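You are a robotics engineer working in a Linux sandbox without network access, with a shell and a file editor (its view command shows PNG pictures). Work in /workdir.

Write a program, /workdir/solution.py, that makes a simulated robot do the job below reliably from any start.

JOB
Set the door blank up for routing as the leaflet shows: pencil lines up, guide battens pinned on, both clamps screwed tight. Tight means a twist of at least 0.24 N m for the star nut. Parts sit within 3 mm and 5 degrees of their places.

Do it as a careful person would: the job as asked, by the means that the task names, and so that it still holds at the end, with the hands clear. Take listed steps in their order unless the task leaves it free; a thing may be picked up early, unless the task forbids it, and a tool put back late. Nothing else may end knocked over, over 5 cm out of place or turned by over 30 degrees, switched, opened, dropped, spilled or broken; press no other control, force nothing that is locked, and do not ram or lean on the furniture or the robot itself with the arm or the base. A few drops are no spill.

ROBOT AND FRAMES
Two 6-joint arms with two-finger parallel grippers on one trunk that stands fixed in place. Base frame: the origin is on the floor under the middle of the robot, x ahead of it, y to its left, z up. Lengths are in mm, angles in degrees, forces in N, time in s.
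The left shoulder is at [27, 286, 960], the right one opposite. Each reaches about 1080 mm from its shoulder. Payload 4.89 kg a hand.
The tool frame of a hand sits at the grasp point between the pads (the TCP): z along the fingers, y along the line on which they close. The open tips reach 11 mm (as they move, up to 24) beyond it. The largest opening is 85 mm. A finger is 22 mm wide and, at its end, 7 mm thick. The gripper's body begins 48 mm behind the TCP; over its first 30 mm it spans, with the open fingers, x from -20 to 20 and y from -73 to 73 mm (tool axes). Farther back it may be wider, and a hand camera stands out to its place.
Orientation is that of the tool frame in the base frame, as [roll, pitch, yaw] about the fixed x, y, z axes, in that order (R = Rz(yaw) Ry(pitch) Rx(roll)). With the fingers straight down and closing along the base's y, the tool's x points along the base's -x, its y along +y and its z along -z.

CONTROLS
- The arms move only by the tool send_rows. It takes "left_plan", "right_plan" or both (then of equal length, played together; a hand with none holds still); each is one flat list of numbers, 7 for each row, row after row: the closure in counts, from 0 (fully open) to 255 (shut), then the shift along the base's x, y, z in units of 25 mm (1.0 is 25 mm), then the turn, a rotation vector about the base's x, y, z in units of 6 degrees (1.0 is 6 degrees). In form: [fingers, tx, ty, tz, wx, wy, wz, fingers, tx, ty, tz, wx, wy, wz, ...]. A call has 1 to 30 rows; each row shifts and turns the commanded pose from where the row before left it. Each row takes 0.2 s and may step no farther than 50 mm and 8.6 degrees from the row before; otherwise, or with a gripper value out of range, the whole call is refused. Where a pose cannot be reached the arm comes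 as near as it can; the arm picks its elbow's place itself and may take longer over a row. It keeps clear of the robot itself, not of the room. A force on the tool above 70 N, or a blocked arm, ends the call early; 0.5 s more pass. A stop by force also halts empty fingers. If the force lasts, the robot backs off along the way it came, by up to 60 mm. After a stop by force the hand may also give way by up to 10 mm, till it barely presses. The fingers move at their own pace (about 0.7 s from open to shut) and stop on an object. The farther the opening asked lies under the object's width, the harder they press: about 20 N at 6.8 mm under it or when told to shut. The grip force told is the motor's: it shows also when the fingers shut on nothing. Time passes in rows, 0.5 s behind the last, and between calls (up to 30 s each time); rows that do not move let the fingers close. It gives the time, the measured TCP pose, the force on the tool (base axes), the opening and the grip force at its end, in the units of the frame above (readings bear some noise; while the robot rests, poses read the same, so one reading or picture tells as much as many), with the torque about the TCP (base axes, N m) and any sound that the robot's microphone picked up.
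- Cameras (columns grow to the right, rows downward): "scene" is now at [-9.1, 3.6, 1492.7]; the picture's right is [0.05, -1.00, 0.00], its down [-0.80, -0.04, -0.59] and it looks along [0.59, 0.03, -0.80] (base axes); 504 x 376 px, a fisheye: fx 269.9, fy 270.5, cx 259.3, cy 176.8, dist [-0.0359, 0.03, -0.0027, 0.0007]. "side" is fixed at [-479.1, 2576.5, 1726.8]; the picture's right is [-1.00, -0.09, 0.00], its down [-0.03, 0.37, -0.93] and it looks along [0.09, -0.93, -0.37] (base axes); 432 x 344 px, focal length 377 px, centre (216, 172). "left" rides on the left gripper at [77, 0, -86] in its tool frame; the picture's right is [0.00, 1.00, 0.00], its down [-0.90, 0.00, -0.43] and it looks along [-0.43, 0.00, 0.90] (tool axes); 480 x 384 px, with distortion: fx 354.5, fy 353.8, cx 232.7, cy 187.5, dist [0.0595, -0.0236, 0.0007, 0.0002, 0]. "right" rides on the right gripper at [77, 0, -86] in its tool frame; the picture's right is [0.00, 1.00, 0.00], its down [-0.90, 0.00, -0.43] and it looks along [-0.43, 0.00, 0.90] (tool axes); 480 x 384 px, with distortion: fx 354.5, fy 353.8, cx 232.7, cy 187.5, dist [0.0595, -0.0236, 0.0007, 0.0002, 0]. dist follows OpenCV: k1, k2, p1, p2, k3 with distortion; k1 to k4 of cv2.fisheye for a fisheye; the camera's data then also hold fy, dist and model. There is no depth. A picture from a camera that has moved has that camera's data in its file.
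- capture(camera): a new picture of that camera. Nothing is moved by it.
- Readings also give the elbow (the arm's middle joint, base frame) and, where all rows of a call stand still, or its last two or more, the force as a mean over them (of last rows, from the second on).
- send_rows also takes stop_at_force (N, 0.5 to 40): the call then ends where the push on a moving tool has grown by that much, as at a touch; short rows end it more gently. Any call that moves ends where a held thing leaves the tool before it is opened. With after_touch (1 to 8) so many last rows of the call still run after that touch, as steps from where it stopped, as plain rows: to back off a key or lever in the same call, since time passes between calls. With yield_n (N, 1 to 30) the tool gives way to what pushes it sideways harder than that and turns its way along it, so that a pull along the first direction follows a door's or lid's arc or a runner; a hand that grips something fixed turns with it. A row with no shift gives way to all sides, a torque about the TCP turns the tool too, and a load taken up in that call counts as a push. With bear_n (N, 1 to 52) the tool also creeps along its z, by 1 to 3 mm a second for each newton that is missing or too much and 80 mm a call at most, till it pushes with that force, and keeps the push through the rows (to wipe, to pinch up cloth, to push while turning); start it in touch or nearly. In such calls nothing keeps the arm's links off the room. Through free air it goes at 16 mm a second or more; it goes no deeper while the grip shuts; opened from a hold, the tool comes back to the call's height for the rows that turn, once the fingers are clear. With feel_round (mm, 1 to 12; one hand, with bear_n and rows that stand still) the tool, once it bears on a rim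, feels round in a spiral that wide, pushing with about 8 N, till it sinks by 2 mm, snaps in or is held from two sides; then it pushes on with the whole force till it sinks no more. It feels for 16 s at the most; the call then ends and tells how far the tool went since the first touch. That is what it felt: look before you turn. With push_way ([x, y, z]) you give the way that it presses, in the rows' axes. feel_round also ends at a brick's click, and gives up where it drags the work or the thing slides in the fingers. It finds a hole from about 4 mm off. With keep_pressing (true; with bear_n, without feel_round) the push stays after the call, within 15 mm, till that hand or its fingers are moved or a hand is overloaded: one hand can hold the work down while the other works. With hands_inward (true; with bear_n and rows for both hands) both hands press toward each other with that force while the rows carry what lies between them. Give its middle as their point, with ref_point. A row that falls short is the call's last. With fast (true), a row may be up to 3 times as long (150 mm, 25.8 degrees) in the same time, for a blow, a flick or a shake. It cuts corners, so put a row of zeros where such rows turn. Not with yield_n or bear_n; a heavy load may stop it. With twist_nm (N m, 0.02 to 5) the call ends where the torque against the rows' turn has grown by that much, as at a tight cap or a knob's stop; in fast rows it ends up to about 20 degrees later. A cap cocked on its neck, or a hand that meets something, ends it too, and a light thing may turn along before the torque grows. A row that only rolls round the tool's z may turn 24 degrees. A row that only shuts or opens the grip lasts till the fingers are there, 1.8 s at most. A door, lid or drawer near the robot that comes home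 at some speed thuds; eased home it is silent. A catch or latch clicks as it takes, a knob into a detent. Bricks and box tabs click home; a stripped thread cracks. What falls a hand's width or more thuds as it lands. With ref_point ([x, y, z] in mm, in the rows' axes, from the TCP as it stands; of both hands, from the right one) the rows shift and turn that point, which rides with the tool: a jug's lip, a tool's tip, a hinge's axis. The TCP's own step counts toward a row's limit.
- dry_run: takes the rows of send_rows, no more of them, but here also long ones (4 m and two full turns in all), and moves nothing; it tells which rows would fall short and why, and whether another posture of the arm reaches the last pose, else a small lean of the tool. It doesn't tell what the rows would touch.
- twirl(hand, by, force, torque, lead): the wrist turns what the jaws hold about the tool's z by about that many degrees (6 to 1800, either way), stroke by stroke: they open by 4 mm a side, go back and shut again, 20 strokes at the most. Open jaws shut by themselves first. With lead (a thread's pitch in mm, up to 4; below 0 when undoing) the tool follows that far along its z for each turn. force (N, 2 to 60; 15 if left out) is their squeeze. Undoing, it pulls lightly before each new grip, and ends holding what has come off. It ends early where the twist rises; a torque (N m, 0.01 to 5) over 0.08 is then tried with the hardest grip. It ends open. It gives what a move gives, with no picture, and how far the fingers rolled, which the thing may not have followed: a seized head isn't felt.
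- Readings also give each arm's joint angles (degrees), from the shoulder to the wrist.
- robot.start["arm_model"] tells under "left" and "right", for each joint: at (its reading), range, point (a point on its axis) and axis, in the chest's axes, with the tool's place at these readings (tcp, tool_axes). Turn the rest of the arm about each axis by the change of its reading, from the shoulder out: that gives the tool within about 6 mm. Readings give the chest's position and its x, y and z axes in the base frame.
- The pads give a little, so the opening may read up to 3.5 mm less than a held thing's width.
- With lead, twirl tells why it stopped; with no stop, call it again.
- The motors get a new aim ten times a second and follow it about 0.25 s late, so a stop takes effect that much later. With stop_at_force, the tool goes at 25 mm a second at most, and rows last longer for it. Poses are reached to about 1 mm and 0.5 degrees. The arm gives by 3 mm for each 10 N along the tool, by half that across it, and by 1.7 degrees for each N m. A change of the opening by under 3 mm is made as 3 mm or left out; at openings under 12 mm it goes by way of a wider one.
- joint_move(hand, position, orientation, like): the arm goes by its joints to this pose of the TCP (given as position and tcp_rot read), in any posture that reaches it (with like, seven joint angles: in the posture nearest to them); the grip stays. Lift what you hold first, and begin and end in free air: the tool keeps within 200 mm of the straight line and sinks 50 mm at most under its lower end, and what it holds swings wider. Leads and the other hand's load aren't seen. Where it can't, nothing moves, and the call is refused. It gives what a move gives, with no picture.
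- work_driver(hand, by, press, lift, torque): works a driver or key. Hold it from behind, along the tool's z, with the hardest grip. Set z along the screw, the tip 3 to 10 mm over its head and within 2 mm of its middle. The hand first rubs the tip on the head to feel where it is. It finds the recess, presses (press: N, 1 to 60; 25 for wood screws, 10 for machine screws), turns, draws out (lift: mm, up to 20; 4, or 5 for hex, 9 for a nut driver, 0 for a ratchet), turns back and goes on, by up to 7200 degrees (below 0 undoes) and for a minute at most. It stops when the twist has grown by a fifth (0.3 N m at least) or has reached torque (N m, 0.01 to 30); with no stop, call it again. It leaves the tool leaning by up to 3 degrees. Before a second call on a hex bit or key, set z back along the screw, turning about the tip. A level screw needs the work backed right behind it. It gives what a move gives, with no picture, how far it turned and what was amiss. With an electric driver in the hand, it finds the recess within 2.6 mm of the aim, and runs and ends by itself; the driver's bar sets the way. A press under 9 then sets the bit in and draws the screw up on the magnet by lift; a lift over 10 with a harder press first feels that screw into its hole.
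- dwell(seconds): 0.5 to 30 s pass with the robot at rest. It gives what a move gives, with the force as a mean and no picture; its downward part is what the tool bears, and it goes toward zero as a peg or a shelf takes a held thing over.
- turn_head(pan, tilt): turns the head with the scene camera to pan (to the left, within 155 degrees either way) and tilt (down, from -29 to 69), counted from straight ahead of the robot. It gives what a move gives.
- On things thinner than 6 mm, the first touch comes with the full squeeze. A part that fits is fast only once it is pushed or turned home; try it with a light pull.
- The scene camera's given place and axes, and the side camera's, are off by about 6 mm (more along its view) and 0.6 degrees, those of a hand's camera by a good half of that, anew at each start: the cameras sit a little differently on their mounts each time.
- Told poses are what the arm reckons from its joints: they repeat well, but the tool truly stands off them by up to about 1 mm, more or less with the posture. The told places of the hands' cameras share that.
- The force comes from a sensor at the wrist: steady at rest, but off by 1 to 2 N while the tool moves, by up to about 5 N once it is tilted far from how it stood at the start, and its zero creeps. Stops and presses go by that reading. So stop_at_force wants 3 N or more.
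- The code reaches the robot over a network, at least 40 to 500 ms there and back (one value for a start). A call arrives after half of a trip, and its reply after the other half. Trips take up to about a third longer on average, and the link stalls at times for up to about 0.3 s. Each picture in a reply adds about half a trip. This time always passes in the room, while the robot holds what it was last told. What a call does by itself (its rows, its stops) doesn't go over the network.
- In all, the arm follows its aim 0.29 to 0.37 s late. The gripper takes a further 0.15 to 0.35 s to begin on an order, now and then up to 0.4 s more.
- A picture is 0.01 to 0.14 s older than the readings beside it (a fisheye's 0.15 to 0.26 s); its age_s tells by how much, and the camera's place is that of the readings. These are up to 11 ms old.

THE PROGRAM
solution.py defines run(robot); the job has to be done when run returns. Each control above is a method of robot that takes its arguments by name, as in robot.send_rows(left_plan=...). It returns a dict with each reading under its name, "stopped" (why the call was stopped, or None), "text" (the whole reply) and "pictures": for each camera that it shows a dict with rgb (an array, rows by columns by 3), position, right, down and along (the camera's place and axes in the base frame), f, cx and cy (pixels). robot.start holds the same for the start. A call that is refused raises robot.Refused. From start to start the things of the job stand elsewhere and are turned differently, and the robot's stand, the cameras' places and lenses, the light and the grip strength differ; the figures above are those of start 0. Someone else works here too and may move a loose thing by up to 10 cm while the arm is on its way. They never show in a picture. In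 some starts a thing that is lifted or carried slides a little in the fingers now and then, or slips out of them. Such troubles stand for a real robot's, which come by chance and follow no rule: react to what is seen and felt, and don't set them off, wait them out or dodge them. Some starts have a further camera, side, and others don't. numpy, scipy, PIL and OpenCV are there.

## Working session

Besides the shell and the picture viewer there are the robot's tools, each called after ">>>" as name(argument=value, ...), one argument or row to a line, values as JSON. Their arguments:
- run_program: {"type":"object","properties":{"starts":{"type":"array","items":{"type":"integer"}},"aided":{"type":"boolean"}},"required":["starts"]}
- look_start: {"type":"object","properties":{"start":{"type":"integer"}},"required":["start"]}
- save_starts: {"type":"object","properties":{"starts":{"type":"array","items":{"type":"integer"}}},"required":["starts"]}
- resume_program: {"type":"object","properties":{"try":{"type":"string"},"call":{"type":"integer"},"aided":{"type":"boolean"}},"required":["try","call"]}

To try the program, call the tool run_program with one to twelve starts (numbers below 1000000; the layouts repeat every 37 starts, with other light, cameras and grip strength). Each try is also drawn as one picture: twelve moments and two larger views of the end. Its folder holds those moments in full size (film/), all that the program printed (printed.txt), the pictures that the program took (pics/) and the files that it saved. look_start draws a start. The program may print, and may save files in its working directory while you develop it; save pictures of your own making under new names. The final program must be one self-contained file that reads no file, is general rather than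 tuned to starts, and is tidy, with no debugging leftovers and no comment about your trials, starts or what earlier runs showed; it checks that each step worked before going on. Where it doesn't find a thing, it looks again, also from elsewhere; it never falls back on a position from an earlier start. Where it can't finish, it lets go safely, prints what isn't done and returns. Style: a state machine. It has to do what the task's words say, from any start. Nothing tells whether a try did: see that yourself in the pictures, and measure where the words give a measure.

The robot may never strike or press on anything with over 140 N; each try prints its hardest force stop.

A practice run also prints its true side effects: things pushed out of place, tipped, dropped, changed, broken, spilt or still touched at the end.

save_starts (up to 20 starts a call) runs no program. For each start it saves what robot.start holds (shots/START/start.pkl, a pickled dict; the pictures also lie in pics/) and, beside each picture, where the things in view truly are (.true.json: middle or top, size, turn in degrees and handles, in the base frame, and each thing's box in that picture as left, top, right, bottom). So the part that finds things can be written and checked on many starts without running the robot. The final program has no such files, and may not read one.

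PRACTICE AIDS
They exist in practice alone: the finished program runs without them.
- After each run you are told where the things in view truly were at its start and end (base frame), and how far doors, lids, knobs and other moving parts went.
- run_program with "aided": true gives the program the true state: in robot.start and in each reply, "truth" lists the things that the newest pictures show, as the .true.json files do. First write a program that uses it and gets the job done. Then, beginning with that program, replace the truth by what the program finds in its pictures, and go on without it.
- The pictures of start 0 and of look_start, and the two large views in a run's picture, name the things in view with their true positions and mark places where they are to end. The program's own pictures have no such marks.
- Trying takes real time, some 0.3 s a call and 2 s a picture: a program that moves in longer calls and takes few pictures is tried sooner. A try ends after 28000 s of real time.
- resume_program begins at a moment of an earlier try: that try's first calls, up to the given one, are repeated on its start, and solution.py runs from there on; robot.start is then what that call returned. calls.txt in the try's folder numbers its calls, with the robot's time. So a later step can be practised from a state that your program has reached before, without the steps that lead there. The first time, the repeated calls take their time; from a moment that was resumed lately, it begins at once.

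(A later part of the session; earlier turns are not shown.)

```bash
cd /workdir && ls && wc -l src/*.py && cat src/a_core.py src/b_arm.py
```

```text
__pycache__
build.sh
cal0.pkl
cam.py
crop.py
dev.py
exp1.py
exp2.py
exp3.py
exp4.py
explib.py
jigs.pkl
mkresume.py
mont.py
ov.py
pics
runs
shots
show.py
solution.py
src
start0
sub.py
t1.py
t10.py
t11.py
t12.py
t13.py
t14.py
t15.py
t16.py
t17.py
t18.py
t19.py
t2.py
t20.py
t21.py
t3.py
t4.py
t5.py
t6.py
t7.py
t8.py
t9.py
tr.py
v
  173 src/a_core.py
   50 src/b_arm.py
  249 src/c_view.py
  152 src/d_parts.py
  127 src/e_bench.py
  272 src/f_find.py
  151 src/g_plan.py
  382 src/h_job.py
   66 src/x_exp.py
    1 src/y_resume.py
    2 src/z_survey.py
   15 src/z_try.py
 1640 total
import itertools
from functools import cached_property, lru_cache

import cv2
import numpy as np
from scipy.spatial.transform import Rotation

# ---------------------------------------------------------------- geometry

HANDS = ("left", "right")
UP = np.array([0.0, 0.0, 1.0])


def turn(axis, degrees):
    """Rotation matrix about the x, y or z axis."""
    c, s = np.cos(np.radians(degrees)), np.sin(np.radians(degrees))
    i, j = {"x": (1, 2), "y": (2, 0), "z": (0, 1)}[axis]
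    m = np.eye(3)
    m[i, i], m[i, j], m[j, i], m[j, j] = c, -s, s, c
    return m


def from_rotvec(degrees):
    return cv2.Rodrigues(np.radians(np.asarray(degrees, float)))[0]


def to_rotvec(matrix):
    return Rotation.from_matrix(matrix).as_rotvec(degrees=True)


def wrap(degrees, period=360.0):
    return (degrees + period / 2) % period - period / 2


def norm(v):
    return np.linalg.norm(v, axis=-1)


def unit(v):
    return v / norm(v)[..., None]


def cross(a, b):
    return np.array([a[1] * b[2] - a[2] * b[1], a[2] * b[0] - a[0] * b[2], a[0] * b[1] - a[1] * b[0]])


class Pose:
    """A rigid transform: position p (mm) and rotation R."""

    def __init__(self, p=(0, 0, 0), R=None):
        self.p = np.array(p, float)
        self.R = np.eye(3) if R is None else np.array(R, float)

    def __mul__(self, other):
        return Pose(self.p + self.R @ other.p, self.R @ other.R)

    def __call__(self, points):
        return np.asarray(points, float) @ self.R.T + self.p

    def inv(self):
        return Pose(-self.R.T @ self.p, self.R.T)

    def local(self, points):
        return (np.asarray(points, float) - self.p) @ self.R

    def moved(self, shift):
        return Pose(self.p + shift, self.R)

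    def raised(self, height):
        return self.moved(UP * height)

    def at_height(self, z):
        return self.raised(z - self.p[2])

    def nudged(self, change):
        """Shifted (mm) and turned (degrees) in its own axes."""
        return self * Pose(change[:3], from_rotvec(change[3:6]))

    @property
    def yaw(self):
        return float(np.degrees(np.arctan2(self.R[1, 0], self.R[0, 0])))

    @property
    def lean(self):
        return float(np.degrees(np.arccos(np.clip(self.R[2, 2], -1, 1))))

    def __repr__(self):
        return "(%.1f, %.1f, %.1f; yaw %.2f, lean %.2f)" % (*self.p, self.yaw, self.lean)


def flat(x, y, z, yaw=0.0):
    return Pose((x, y, z), turn("z", yaw))


def box_skin(xs, ys, zs, spacing):
    """Points on the faces of a box."""
    axes = [np.linspace(a, b, max(2, int(np.ceil(abs(b - a) / spacing)) + 1)) for a, b in (xs, ys, zs)]
    points = np.stack(np.meshgrid(*axes, indexing="ij"), -1).reshape(-1, 3)
    return points[((points == points[0]) | (points == points[-1])).any(1)]


# ---------------------------------------------------------------- the robot's build

DOWN = np.diag([-1.0, 1.0, -1.0])
MOUNT = Pose((77, 0, -86.4), turn("y", -25.5) @ turn("z", 90))
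SHOULDERS = {"left": np.array([60.0, 420.0, 960.0]), "right": np.array([60.0, -420.0, 960.0])}
ROLL_LIMIT = 170.0
LINK_RADIUS = 70.0


def hand_pose(point, yaw=0.0, tilt=0.0, skew=0.0):
    """Fingers down, turned by yaw, leaning away from the camera by tilt and along the closing line by skew."""
    return Pose(point, turn("z", yaw) @ turn("y", -tilt) @ turn("x", skew) @ DOWN)


def stance(tool):
    """Yaw, tilt and skew of a tool pose."""
    return Rotation.from_matrix(tool.R @ DOWN).as_euler("ZYX", degrees=True) * [1, -1, 1]


def tip_reach(opening):
    """How far the fingertips stand beyond the TCP at an opening."""
    return np.sqrt(57.5 ** 2 - (opening / 2 - 5.7) ** 2) - 32.8


def posture(hand, tool):
    """Inverse kinematics: reach to spare (mm), wrist roll (degrees) and the places of the wrist's joints."""
    side = 1.0 if hand == "left" else -1.0
    base, z = SHOULDERS[hand], tool.R[:, 2]
    wrist = tool.p - 242.0 * z
    w = wrist - base
    heading = np.arctan2(w[1], w[0]) + side * np.arcsin(min(1.0, 134.0 / np.hypot(w[0], w[1])))
    inward = side * np.array([np.sin(heading), -np.cos(heading), 0.0])
    link = side * unit(cross(inward, z))
    knuckle = wrist - 100.0 * link
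    fore = knuckle - 127.0 * inward
    roll = np.degrees(np.arctan2(link @ tool.R[:, 1], -link @ tool.R[:, 0]))
    return 817.0 - norm(fore - base), -roll, np.array([fore, knuckle, wrist])


@lru_cache(maxsize=None)
def hand_skin(opening):
    """Points on the fingers and on the rest of the hand, in the tool's frame."""
    tip, y = tip_reach(opening), opening / 2
    finger = np.vstack([box_skin((-11, 11), (y, y + 7.5), (tip - 7, tip), 2.5),
                        box_skin((-11, 11), (y, y + 13.5), (tip - 38, tip - 6), 4.0)])
    links = np.vstack([box_skin((-15, 15), (y, y + 28), (tip - 50, tip - 39), 9.0),
                       box_skin((-17, 17), (y, min(y + 40, 75)), (tip - 70, tip - 50), 12.0),
                       box_skin((-19, 19), (0, 75), (-92, tip - 70), 14.0)])
    body = np.vstack([box_skin((-20, 20), (-25, 25), (-70, -48), 14.0), box_skin((-36, 36), (-36, 36), (-200, -100), 18.0),
                      box_skin((62, 100), (-13, 13), (-114, -82), 13.0), box_skin((-57, -35), (-16, 16), (-120, -80), 14.0)])
    return np.vstack([finger, finger * [1, -1, 1]]), np.vstack([links, links * [1, -1, 1], body])


def finger_pieces(opening):
    """Convex pieces that enclose the finger on the tool's +y side."""
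    tip, y = tip_reach(opening), opening / 2
    profile = ((0, 11, 0, 7.5), (5, 11, 0, 8), (7, 11, 0, 13.5), (35, 11, 0, 14), (42, 15, 0, 30), (56, 19, -0.4 * y, 38),
               (80, 20, -0.7 * y, 52))
    rims = [[(x, y + side, tip - up) for x in (-half, half) for side in (inner, outer)]
            for up, half, inner, outer in profile]
    return [np.array(a + b) for a, b in zip(rims, rims[1:])]


def sweep(hand, start, goal, step, turn_step=7.5):
    """Poses on the straight way from start to goal, easing in and out, turning the way that the wrist allows."""
    a, b = stance(start), stance(goal)
    change = b - a
    roll_change = posture(hand, goal)[1] - posture(hand, start)[1]
    change[0] = wrap(change[0] - roll_change) + roll_change
    rows = max(norm(goal.p - start.p) / step, np.abs(change).sum() / turn_step)
    weights = np.r_[0.5, np.ones(int(np.ceil(rows - 1))), 0.5] if rows > 0.5 else np.ones(1)
    return [hand_pose(start.p + t * (goal.p - start.p), *(a + t * change)) for t in np.cumsum(weights) / weights.sum()]


class Arm:
    """One arm with its latest readings; turns waypoints into rows."""

    def __init__(self, robot, hand):
        self.robot, self.hand = robot, hand
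        self.reply = robot.start
        self.asked = self.opening
        self.mount = MOUNT

    @property
    def pose(self):
        angles = self.reply[self.hand + "_tcp_rot"]
        return Pose(self.reply[self.hand + "_position"], Rotation.from_euler("xyz", angles, degrees=True).as_matrix())

    @property
    def opening(self):
        return self.reply[self.hand + "_gripper_width"]

    @property
    def force(self):
        return np.array(self.reply[self.hand + "_contact_force"], float)

    def send(self, poses, **options):
        """Play one row for each pose; tells whether all of them ran."""
        counts = float(np.clip((85.0 - self.asked) * 3.0, 0, 255))
        last = self.pose
        for first in range(0, len(poses), 30):
            plan = []
            for pose in poses[first:first + 30]:
                plan += [counts, *(pose.p - last.p) / 25.0, *to_rotvec(pose.R @ last.R.T) / 6.0]
                last = pose
            self.reply = self.robot.send_rows(**{self.hand + "_plan": [float(v) for v in plan]}, **options)
            if self.reply["stopped"]:
                return False
        return True

    def go(self, *waypoints, step=40.0, **options):
        poses = []
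        for start, goal in zip((self.pose,) + waypoints, waypoints):
            poses += sweep(self.hand, start, goal, step)
        return self.send(poses + poses[-1:], **options)

    def grip(self, opening):
        self.asked = opening
        self.send([self.pose] * 2)

    def look(self):
        return View(self.robot.capture(camera=self.hand)["pictures"][self.hand], self)
```

```bash
cd /workdir && cat src/c_view.py src/d_parts.py
```

```text
# ---------------------------------------------------------------- pictures and model fitting
class View:
    """A hand camera's picture, with the pose of the tool and the camera."""

    def __init__(self, picture, arm):
        self.rgb = picture["rgb"].astype(np.float32)
        self.height, self.width = self.rgb.shape[:2]
        self.K = np.array([[picture["f"], 0, picture["cx"]], [0, picture["fy"], picture["cy"]], [0, 0, 1.0]])
        self.dist = np.array(picture["dist"], float)
        self.tone = cv2.GaussianBlur(np.log(self.rgb + 20.0), (0, 0), 0.6)
        self.level = cv2.GaussianBlur(self.rgb, (0, 0), 0.6)
        u, _, vt = np.linalg.svd(np.array([picture["right"], picture["down"], picture["along"]], float).T)
        self.tool = Pose(arm.pose.p, u @ vt @ MOUNT.R.T)
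        self.hand, self.opening = arm.hand, arm.opening
        self.remount(arm.mount)

    def remount(self, mount):
        self.camera = self.tool * mount
        pieces = [self.tool(piece * [1, side, 1]) for side in (-1, 1) for piece in finger_pieces(self.opening)]
        self.hidden = self.silhouette(pieces, 3)

    def silhouette(self, hulls, grow):
        """The pixels that these convex solids cover, widened by so many."""
        mask = np.zeros((self.height, self.width), np.uint8)
        for hull in hulls:
            cv2.fillConvexPoly(mask, cv2.convexHull(self.project(hull).round().astype(np.int32)), 1)
        return cv2.dilate(mask, np.ones((2 * grow + 1,) * 2, np.uint8)) > 0

    @cached_property
    def colours(self):
        """Masks of the table and of the parts' colours, told from the table's own hue and brightness."""
        logs = np.log(cv2.GaussianBlur(self.rgb, (0, 0), 1.0) + 6.0)
        tones = np.dstack([logs[..., 0] - logs[..., 1], logs[..., 1] - logs[..., 2], logs[..., 1]])
        brown = (tones[..., 0] > tones[..., 1]) & (tones[..., 0] > 0.2) & ~self.hidden
        table = np.median(tones[brown], 0) if brown.mean() > 0.05 else (0.5, 0.3, np.median(tones[..., 2]) - 0.9)
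        red, yellow, light = np.moveaxis(tones - table, 2, 0)
        wood = ((yellow - red > 0.2) & (yellow > -0.1) & (light > -0.1)) | ((light > 0.6) & (red + yellow > -1.05))
        blue = red + yellow < -1.05
        dark = (red < -0.18) & ((yellow < -0.08) | (light < -0.5)) & ~blue & (light < 0.45)
        return {"table": (np.abs(red) < 0.2) & (np.abs(yellow) < 0.2) & (light < 0.6),
                "wood": wood, "blue": blue, "dark": dark, "any": wood | blue | dark}

    def project(self, points, camera=None):
        q, k = (camera or self.camera).local(points), self.dist
        x, y = q[..., 0] / np.maximum(q[..., 2], 1.0), q[..., 1] / np.maximum(q[..., 2], 1.0)
        r2 = np.minimum(x * x + y * y, 1.2)
        gain = 1 + r2 * (k[0] + r2 * (k[1] + r2 * k[4]))
        a = x * gain + 2 * k[2] * x * y + k[3] * (r2 + 2 * np.minimum(x * x, 1.2))
        b = y * gain + 2 * k[3] * x * y + k[2] * (r2 + 2 * np.minimum(y * y, 1.2))
        return np.clip(np.stack([a * self.K[0, 0] + self.K[0, 2], b * self.K[1, 1] + self.K[1, 2]], -1), -3e3, 3e3)

    def on_level(self, pixels, z):
        """Where the rays through these pixels meet the height z."""
        pixels = np.asarray(pixels, float).reshape(-1, 1, 2)
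        rays = np.c_[cv2.undistortPoints(pixels, self.K, self.dist).reshape(-1, 2), np.ones(len(pixels))] @ self.camera.R.T
        return self.camera.p + rays * ((z - self.camera.p[2]) / np.minimum(rays[:, 2], -1e-3))[:, None]

    def inside(self, pixels, margin=2):
        u, v = pixels[..., 0], pixels[..., 1]
        return (u > margin) & (v > margin) & (u < self.width - 1 - margin) & (v < self.height - 1 - margin)

    def shows(self, pixels, margin=2):
        ok = self.inside(pixels, margin)
        at = np.where(ok[..., None], pixels, 0).round().astype(int)
        return ok & ~self.hidden[at[..., 1], at[..., 0]]


def sample(image, pixels):
    grid = np.asarray(pixels, np.float32).reshape(len(pixels), -1, 2)
    values = cv2.remap(image, grid[..., 0], grid[..., 1], cv2.INTER_LINEAR, borderMode=cv2.BORDER_REPLICATE)
    return values.reshape(pixels.shape[:-1] + image.shape[2:])


class Shape:
    """A model: solid boxes and upright rods, and the edges that pictures show of it."""

    def __init__(self):
        self.boxes, self.rods, self.flanks = [], [], []
        self.points, self.tangents = np.zeros((0, 3)), np.zeros((0, 3))

    def add_edge(self, points, tangents):
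        self.points = np.vstack([self.points, points])
        self.tangents = np.vstack([self.tangents, np.broadcast_to(tangents, points.shape)])

    def line(self, a, b, spacing=3.0):
        a, b = np.array(a, float), np.array(b, float)
        count = max(3, int(norm(b - a) / spacing))
        self.add_edge(a + np.linspace(0, 1, count + 2)[1:-1, None] * (b - a), unit(b - a))

    def outline(self, corners, z, spacing=3.0):
        for a, b in zip(corners, corners[1:] + corners[:1]):
            self.line((*a, z), (*b, z), spacing)

    def ring(self, x, y, z, radius, count=16):
        t = np.arange(count) * 2 * np.pi / count
        points = np.c_[x + radius * np.cos(t), y + radius * np.sin(t), np.full(count, z)]
        self.add_edge(points, unit(np.roll(points, -1, 0) - np.roll(points, 1, 0)))

    def prism(self, corners, height, spacing=3.0):
        self.outline(corners, height, spacing)
        self.outline(corners, 0, 2 * spacing)
        for corner in corners:
            self.line((*corner, 0), (*corner, height), spacing)

    def solid(self, xs, ys, zs):
        self.boxes.append(np.sort([xs, ys, zs], axis=1).astype(float).T)

    def rod(self, x, y, zs, radius):
        self.rods.append((np.array([x, y], float), zs, radius))

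    def flank(self, x, y, zs, radii):
        """An upright cylinder or cone, of which pictures show the two sides."""
        heights = np.arange(zs[0] + 0.5, zs[1], 1.0)
        self.flanks.append((np.array([x, y], float), heights, np.interp(heights, zs, radii), np.diff(radii)[0] / np.diff(zs)[0]))

    def edges(self, eye):
        """Edge points and tangents as seen from eye."""
        points, tangents = [self.points], [self.tangents]
        for middle, heights, radii, slope in self.flanks:
            towards = eye[:2] - middle
            sine = np.clip((radii[0] + slope * (eye[2] - heights[0])) / max(norm(towards), 1e-6), -0.99, 0.99)
            for side in (-1, 1):
                outward = unit(sine * towards + side * np.sqrt(1 - sine ** 2) * towards[::-1] * [-1, 1])
                points.append(np.c_[middle + radii[:, None] * outward, heights])
                tangents.append(np.tile(unit(np.r_[slope * outward, 1.0]), (len(heights), 1)))
        return np.vstack(points), np.vstack(tangents)

    def hulls(self):
        """The corners of each solid."""
        t = np.arange(12) * np.pi / 6
        return ([np.array(list(itertools.product(*box.T))) for box in self.boxes]
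                + [np.array([(*(middle + radius * np.array([np.cos(a), np.sin(a)])), z) for a in t for z in zs])
                   for middle, zs, radius in self.rods])

    def hides(self, pose, points, eye, grow=-0.15):
        """Which points the solids, grown by so much, hide from the eye."""
        points, eye = pose.local(points), pose.local(eye)
        ray = eye - points
        ray[np.abs(ray) < 1e-9] = 1e-9
        spans = []
        for low, high in self.boxes:
            a, b = (low - grow - points) / ray, (high + grow - points) / ray
            spans.append((np.minimum(a, b).max(1), np.maximum(a, b).min(1)))
        for middle, zs, radius in self.rods:
            offset, length = points[:, :2] - middle, (ray[:, :2] ** 2).sum(1)
            nearest = -(offset * ray[:, :2]).sum(1) / length
            half = np.sqrt(np.maximum(nearest ** 2 - ((offset ** 2).sum(1) - (radius + grow) ** 2) / length, 0))
            a, b = (zs[0] - grow - points[:, 2]) / ray[:, 2], (zs[1] + grow - points[:, 2]) / ray[:, 2]
            spans.append((np.maximum(nearest - half, np.minimum(a, b)), np.minimum(nearest + half, np.maximum(a, b))))
        return np.any([(near < far) & (far > 0) & (near < 1) for near, far in spans] + [np.zeros(len(ray), bool)], 0)


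def rectangle(half_x, half_y):
    return [(-half_x, -half_y), (half_x, -half_y), (half_x, half_y), (-half_x, half_y)]


class Trace:
    """The visible edge points of a shape in a view, with the picture's contrast across each of them."""

    STEP = 0.5

    def __init__(self, view, shape, pose, others=(), reach=4.0, masked=True):
        eye = view.camera.p
        points, tangents = shape.edges(pose.local(eye))
        placed = pose(points)
        pixels = view.project(placed)
        along = view.project(pose(points + tangents)) - pixels
        length = norm(along)
        scale = view.K[0, 0] / norm(placed - eye)
        keep = (view.shows if masked else view.inside)(pixels) & (length > 0.25 * scale) & ~shape.hides(pose, placed, eye)
        for other, where in others:
            keep[keep] = ~other.hides(where, placed[keep], eye)
        self.view, self.points, self.pixels = view, points[keep], pixels[keep]
        self.count, self.lengthwise = int(keep.sum()), np.abs(tangents[keep, 0]) > 0.9999
        along = along[keep] / length[keep, None]
        self.normals = along[:, ::-1] * [1, -1]
        self.offsets = np.arange(-reach - 1, reach + 1.01, self.STEP)
        if self.count == 0:
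            self.contrast = self.slope = np.zeros((0, len(self.offsets)))
            return
        grid = self.pixels[:, None] + self.offsets[:, None] * self.normals[:, None]
        self.contrast, self.slope = (
            np.linalg.norm(np.gradient(sum(sample(image, grid + t * along[:, None]) for t in (-1.2, 0, 1.2)) / 3,
                                       self.STEP, axis=1), axis=2) * view.inside(grid, 0)
            for image in (view.tone, view.level))

    @property
    def clearness(self):
        """How clearly, on the whole, the picture has an edge near each point."""
        best = self.contrast.max(1)
        return (best / (best + 0.12)).sum() / (self.count + 10)

    def peaks(self, expected, width):
        """For each point the offset of the clearest edge near the expected one, and its weight."""
        c, s, rows = self.contrast, self.slope, np.arange(self.count)
        peak = (s[:, 1:-1] >= s[:, :-2]) & (s[:, 1:-1] > s[:, 2:])
        clear = c[:, 1:-1] / (c[:, 1:-1] + 0.12)
        merit = peak * clear * np.exp(-0.5 * ((self.offsets[1:-1] - expected[:, None]) / width) ** 2)
        best = merit.argmax(1) + 1
        a, b, d = s[rows, best - 1], s[rows, best], s[rows, best + 1]
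        found = self.offsets[best] + self.STEP * np.clip(0.5 * (a - d) / np.minimum(a - 2 * b + d, -1e-6), -0.5, 0.5)
        return found, np.clip((c[rows, best] - 0.02) / 0.08, 0, 1) * (merit.max(1) > 0)

    def shift(self, pose, camera=None):
        """How far across the edges the points move in the picture when the shape stands at pose."""
        return ((self.view.project(pose(self.points), camera) - self.pixels) * self.normals).sum(1)


def settle_edges(traces, shifts, x, spread, widths):
    """Robust least squares on parameters x with prior spreads about zero; shifts(x) gives each trace's edge shifts."""
    x, spread = x.copy(), np.asarray(spread, float)
    free = np.flatnonzero(spread > 0)
    base = np.concatenate(shifts(x))
    jacobian = np.stack([(np.concatenate(shifts(x + np.eye(len(x))[i] * 0.05)) - base) / 0.05 for i in free], 1)
    for width in widths:
        expected = shifts(x)
        found, weight = (np.concatenate(v) for v in zip(*[t.peaks(e, 1.5 * width) for t, e in zip(traces, expected)]))
        miss = found - np.concatenate(expected)
        for _ in range(2):
            w = weight / (1 + (miss / width) ** 2) ** 2 / 0.6 ** 2
            normal = jacobian.T @ (jacobian * w[:, None]) + np.diag(spread[free] ** -2.0)
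            step = np.linalg.solve(normal, jacobian.T @ (w * miss) - x[free] / spread[free] ** 2)
            x[free] += step
            miss = miss - jacobian @ step
    return x, weight * (np.abs(miss) < 1.0)


def passes(reach):
    """Search widths (pixels) of the passes of a fit, from coarse to fine."""
    return [(r, (r / 2.2, r / 3, r / 4)) for r in (reach * 0.55 ** k for k in range(5)) if r > 4] + [(3, (1.4, 1, 0.7, 0.5))]


def fit_pose(shape, pose, views, spread, others=(), reach=6.0, pivot=None):
    """The pose near the given one at which the shape's edges match the views, and the share of them that do.

    The spread tells how freely it may shift and turn, in its own axes or in those of a pivot. Edges along the
    shape's length and across it count alike, so that a long thing cannot match at a wrong place along itself."""
    pivot = pivot or pose
    x, attached = np.zeros(6), pivot.inv() * pose
    for width, widths in passes(reach):
        traces = [t for t in (Trace(view, shape, pivot.nudged(x) * attached, others, width) for view in views) if t.count]
        if sum(t.count for t in traces) < 15:
            return pose, 0.0
        x, matched = settle_edges(traces, lambda v: [t.shift(pivot.nudged(v) * attached) for t in traces], x, spread, widths)
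    lengthwise = np.concatenate([t.lengthwise for t in traces])
    shares = [matched[group].mean() for group in (lengthwise, ~lengthwise) if group.sum() >= 8]
    return pivot.nudged(x) * attached, float(np.mean(shares))


# ---------------------------------------------------------------- the jig and its parts
# The jig's frame lies at the middle of its board's top, with the studs on its y axis.
# A part's frame lies at the middle of its underside, with x along its length; a pin's under its head.

BOARD = 15.0
SIGNS = (-1, 1)


def jig_shape():
    shape = Shape()
    shape.solid((-103.8, 103.8), (-194.8, 194.8), (-BOARD, 0))
    shape.outline(rectangle(103.8, 194.8), 0, 5.0)
    for b in SIGNS:
        for a in SIGNS:
            stop = (85.8, 120.8), (63.1, 120.8), (63.1, 133.8), (98.8, 133.8), (98.8, 98.1), (85.8, 98.1)
            shape.prism([(a * x, b * y) for x, y in stop], 41.5, 2.0)
            shape.solid((a * 63.1, a * 98.8), (b * 120.8, b * 133.8), (0, 41.5))
            shape.solid((a * 85.8, a * 98.8), (b * 98.1, b * 133.8), (0, 41.5))
            shape.ring(a * 88.2, b * 180.1, 0, 3.5, 8)
            shape.rod(a * 57, b * 70, (0, 10), 4.0)
        shape.prism([(x, b * 175 + y) for x, y in rectangle(21.9, 10.8)], 45.8, 2.0)
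        shape.solid((-21.9, 21.9), (b * 164.2, b * 185.8), (0, 45.8))
        shape.rod(0, b * 146, (0, 74), 3.95)
        shape.flank(0, b * 146, (48, 70), (3.95, 3.95))
        shape.ring(0, b * 146, 73.8, 3.15)
    return shape


def finger_shape(opening):
    """The sharp edges of the pads, in the tool's frame."""
    shape, tip = Shape(), tip_reach(opening) - 1.7
    for side in SIGNS:
        inner, outer = side * (opening / 2 - 0.5), side * (opening / 2 + 7.7)
        shape.line((9.64, inner, tip), (9.64, outer, tip), 0.8)
        shape.line((-6.6, inner, tip), (6.6, inner, tip), 0.7)
        shape.line((-9.64, inner, tip - 4), (-9.64, inner, tip - 25), 1.0)
        shape.line((9.64, outer, tip), (9.64, outer, tip - 5), 0.8)
    return shape


def slab(length, width, height, holes=(), radius=0.0):
    shape = Shape()
    shape.solid((-length / 2, length / 2), (-width / 2, width / 2), (0, height))
    shape.prism(rectangle(length / 2, width / 2), height, 3.0 if length > 100 else 2.0)
    for x, y in holes:
        shape.ring(x, y, height, radius, 24)
    return shape


def door_shape():
    shape = slab(240, 170, 12, rectangle(108, 73), 3.1)
    for a in SIGNS:
        shape.ring(a * 28, 0, 12, 17.8, 60)
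    return shape


def long_batten_shape():
    shape = Shape()
    shape.solid((-95.2, 95.2), (-12, 12), (0, 16))
    shape.solid((-120, 120), (-12, 12), (0, 8))
    shape.outline(rectangle(95.2, 12), 16)
    shape.outline(rectangle(120, 12), 0, 6.0)
    for a in SIGNS:
        shape.ring(a * 108, 0, 8, 3.6, 24)
        shape.outline([(a * 107.6 + x, y) for x, y in rectangle(12.4, 12)], 8, 2.0)
    return shape


def short_batten_shape():
    shape = Shape()
    shape.solid((-60.2, 60.2), (-12, 12), (0, 16))
    shape.solid((-85, 85), (-12, 12), (8, 16))
    shape.outline(rectangle(85, 12), 16, 2.5)
    shape.outline(rectangle(60.2, 12), 0, 6.0)
    for a in SIGNS:
        shape.ring(a * 73, 0, 16, 3.6, 24)
    return shape


def rest_shape():
    shape = Shape()
    shape.solid((-77, 77), (-10, 10), (0, 14))
    for a in SIGNS:
        shape.solid((a * 77, a * 92), (-55, 55), (0, 22))
        shape.prism([(a * 84.5 + x, y) for x, y in rectangle(7.5, 55)], 22)
    return shape


def nut_shape():
    shape = Shape()
    shape.rod(0, 0, (0, 19), 9.0)
    shape.rod(0, 0, (10, 19), 14.0)
    for a in np.arange(6) * np.pi / 3:
        shape.rod(13.5 * np.cos(a), 13.5 * np.sin(a), (10, 19), 4.2)
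    shape.ring(0, 0, 19.15, 16.25 + 1.9 * np.cos(np.arange(72) * np.pi / 6), 72)
    shape.ring(0, 0, 18.8, 3.8, 24)
    return shape


def pin_shape():
    shape = Shape()
    shape.rod(0, 0, (0, 12.5), 7.0)
    shape.rod(0, 0, (12.5, 14), 5.5)
    shape.rod(0, 0, (-21.5, 0), 3.0)
    shape.rod(0, 0, (-26, -21.5), 1.0)
    for zs, radii in (((0, 12.5), (7, 7)), ((-21.5, -0.5), (3, 3)), ((-26, -21.5), (1, 3))):
        shape.flank(0, 0, zs, radii)
    shape.ring(0, 0, 0, 7.0, 40)
    shape.ring(0, 0, 14, 5.5, 36)
    shape.ring(0, 0, -26, 1.0, 10)
    return shape


class Kind:
    """A kind of thing: its size as it lies, its model, its colour and, for the job's parts, where they belong."""

    def __init__(self, name, size, shape, colour, count=1, seats=(), period=180, lying=Pose()):
        self.name, self.size, self.shape, self.colour = name, np.array(size, float), shape, colour
        self.count, self.seats, self.period, self.lying = count, list(seats), period, lying
        corners = np.vstack(shape.hulls())
        self.skin = box_skin(*zip(corners.min(0), corners.max(0)), 12.0)


JIG = Kind("jig", (207.6, 389.6, 0), jig_shape(), "wood")
STRIP = Kind("backing strip", (238, 56, 18), slab(238, 56, 18, [(-70, 0), (70, 0)], 4.75), "wood", 2,
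             [flat(x, 0, 0, 90) for x in (57, -57)])
DOOR = Kind("door blank", (240, 170, 12), door_shape(), "wood", 1, [flat(0, 0, 18, 90)])
LONG = Kind("long batten", (240, 24, 16), long_batten_shape(), "wood", 2, [flat(x, 0, 30, 90) for x in (73, -73)])
SHORT = Kind("short batten", (170, 24, 16), short_batten_shape(), "wood", 2, [flat(0, y, 30) for y in (108, -108)])
PIN = Kind("guide pin", (40, 14, 14), pin_shape(), "blue", 4, [flat(x, y, 46) for x in (73, -73) for y in (-108, 108)],
           period=360, lying=Pose((0, 0, 7), turn("y", 90)))
BAR = Kind("clamp bar", (80, 24, 12), slab(80, 24, 12, [(0, 0)], 4.75), "blue", 2, [flat(0, y, 46, 90) for y in (146, -146)])
NUT = Kind("star nut", (34, 34, 20), nut_shape(), "dark", 2, [flat(0, y, 58) for y in (146, -146)], period=60)
BLOCK = Kind("pin block", (140, 40, 22), slab(140, 40, 22), "wood")
REST = Kind("door rest", (184, 110, 22), rest_shape(), "wood")
ORDER = (STRIP, DOOR, LONG, SHORT, PIN, BAR, NUT)


class Thing:
    """A thing on the bench; seat is its place in the jig once it has been put there."""

    def __init__(self, kind, pose):
        self.kind, self.pose, self.seat = kind, pose, None

    @property
    def model(self):
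        return self.kind.shape, self.pose

    def __repr__(self):
        return "%s at %s" % (self.kind.name, self.pose)
```

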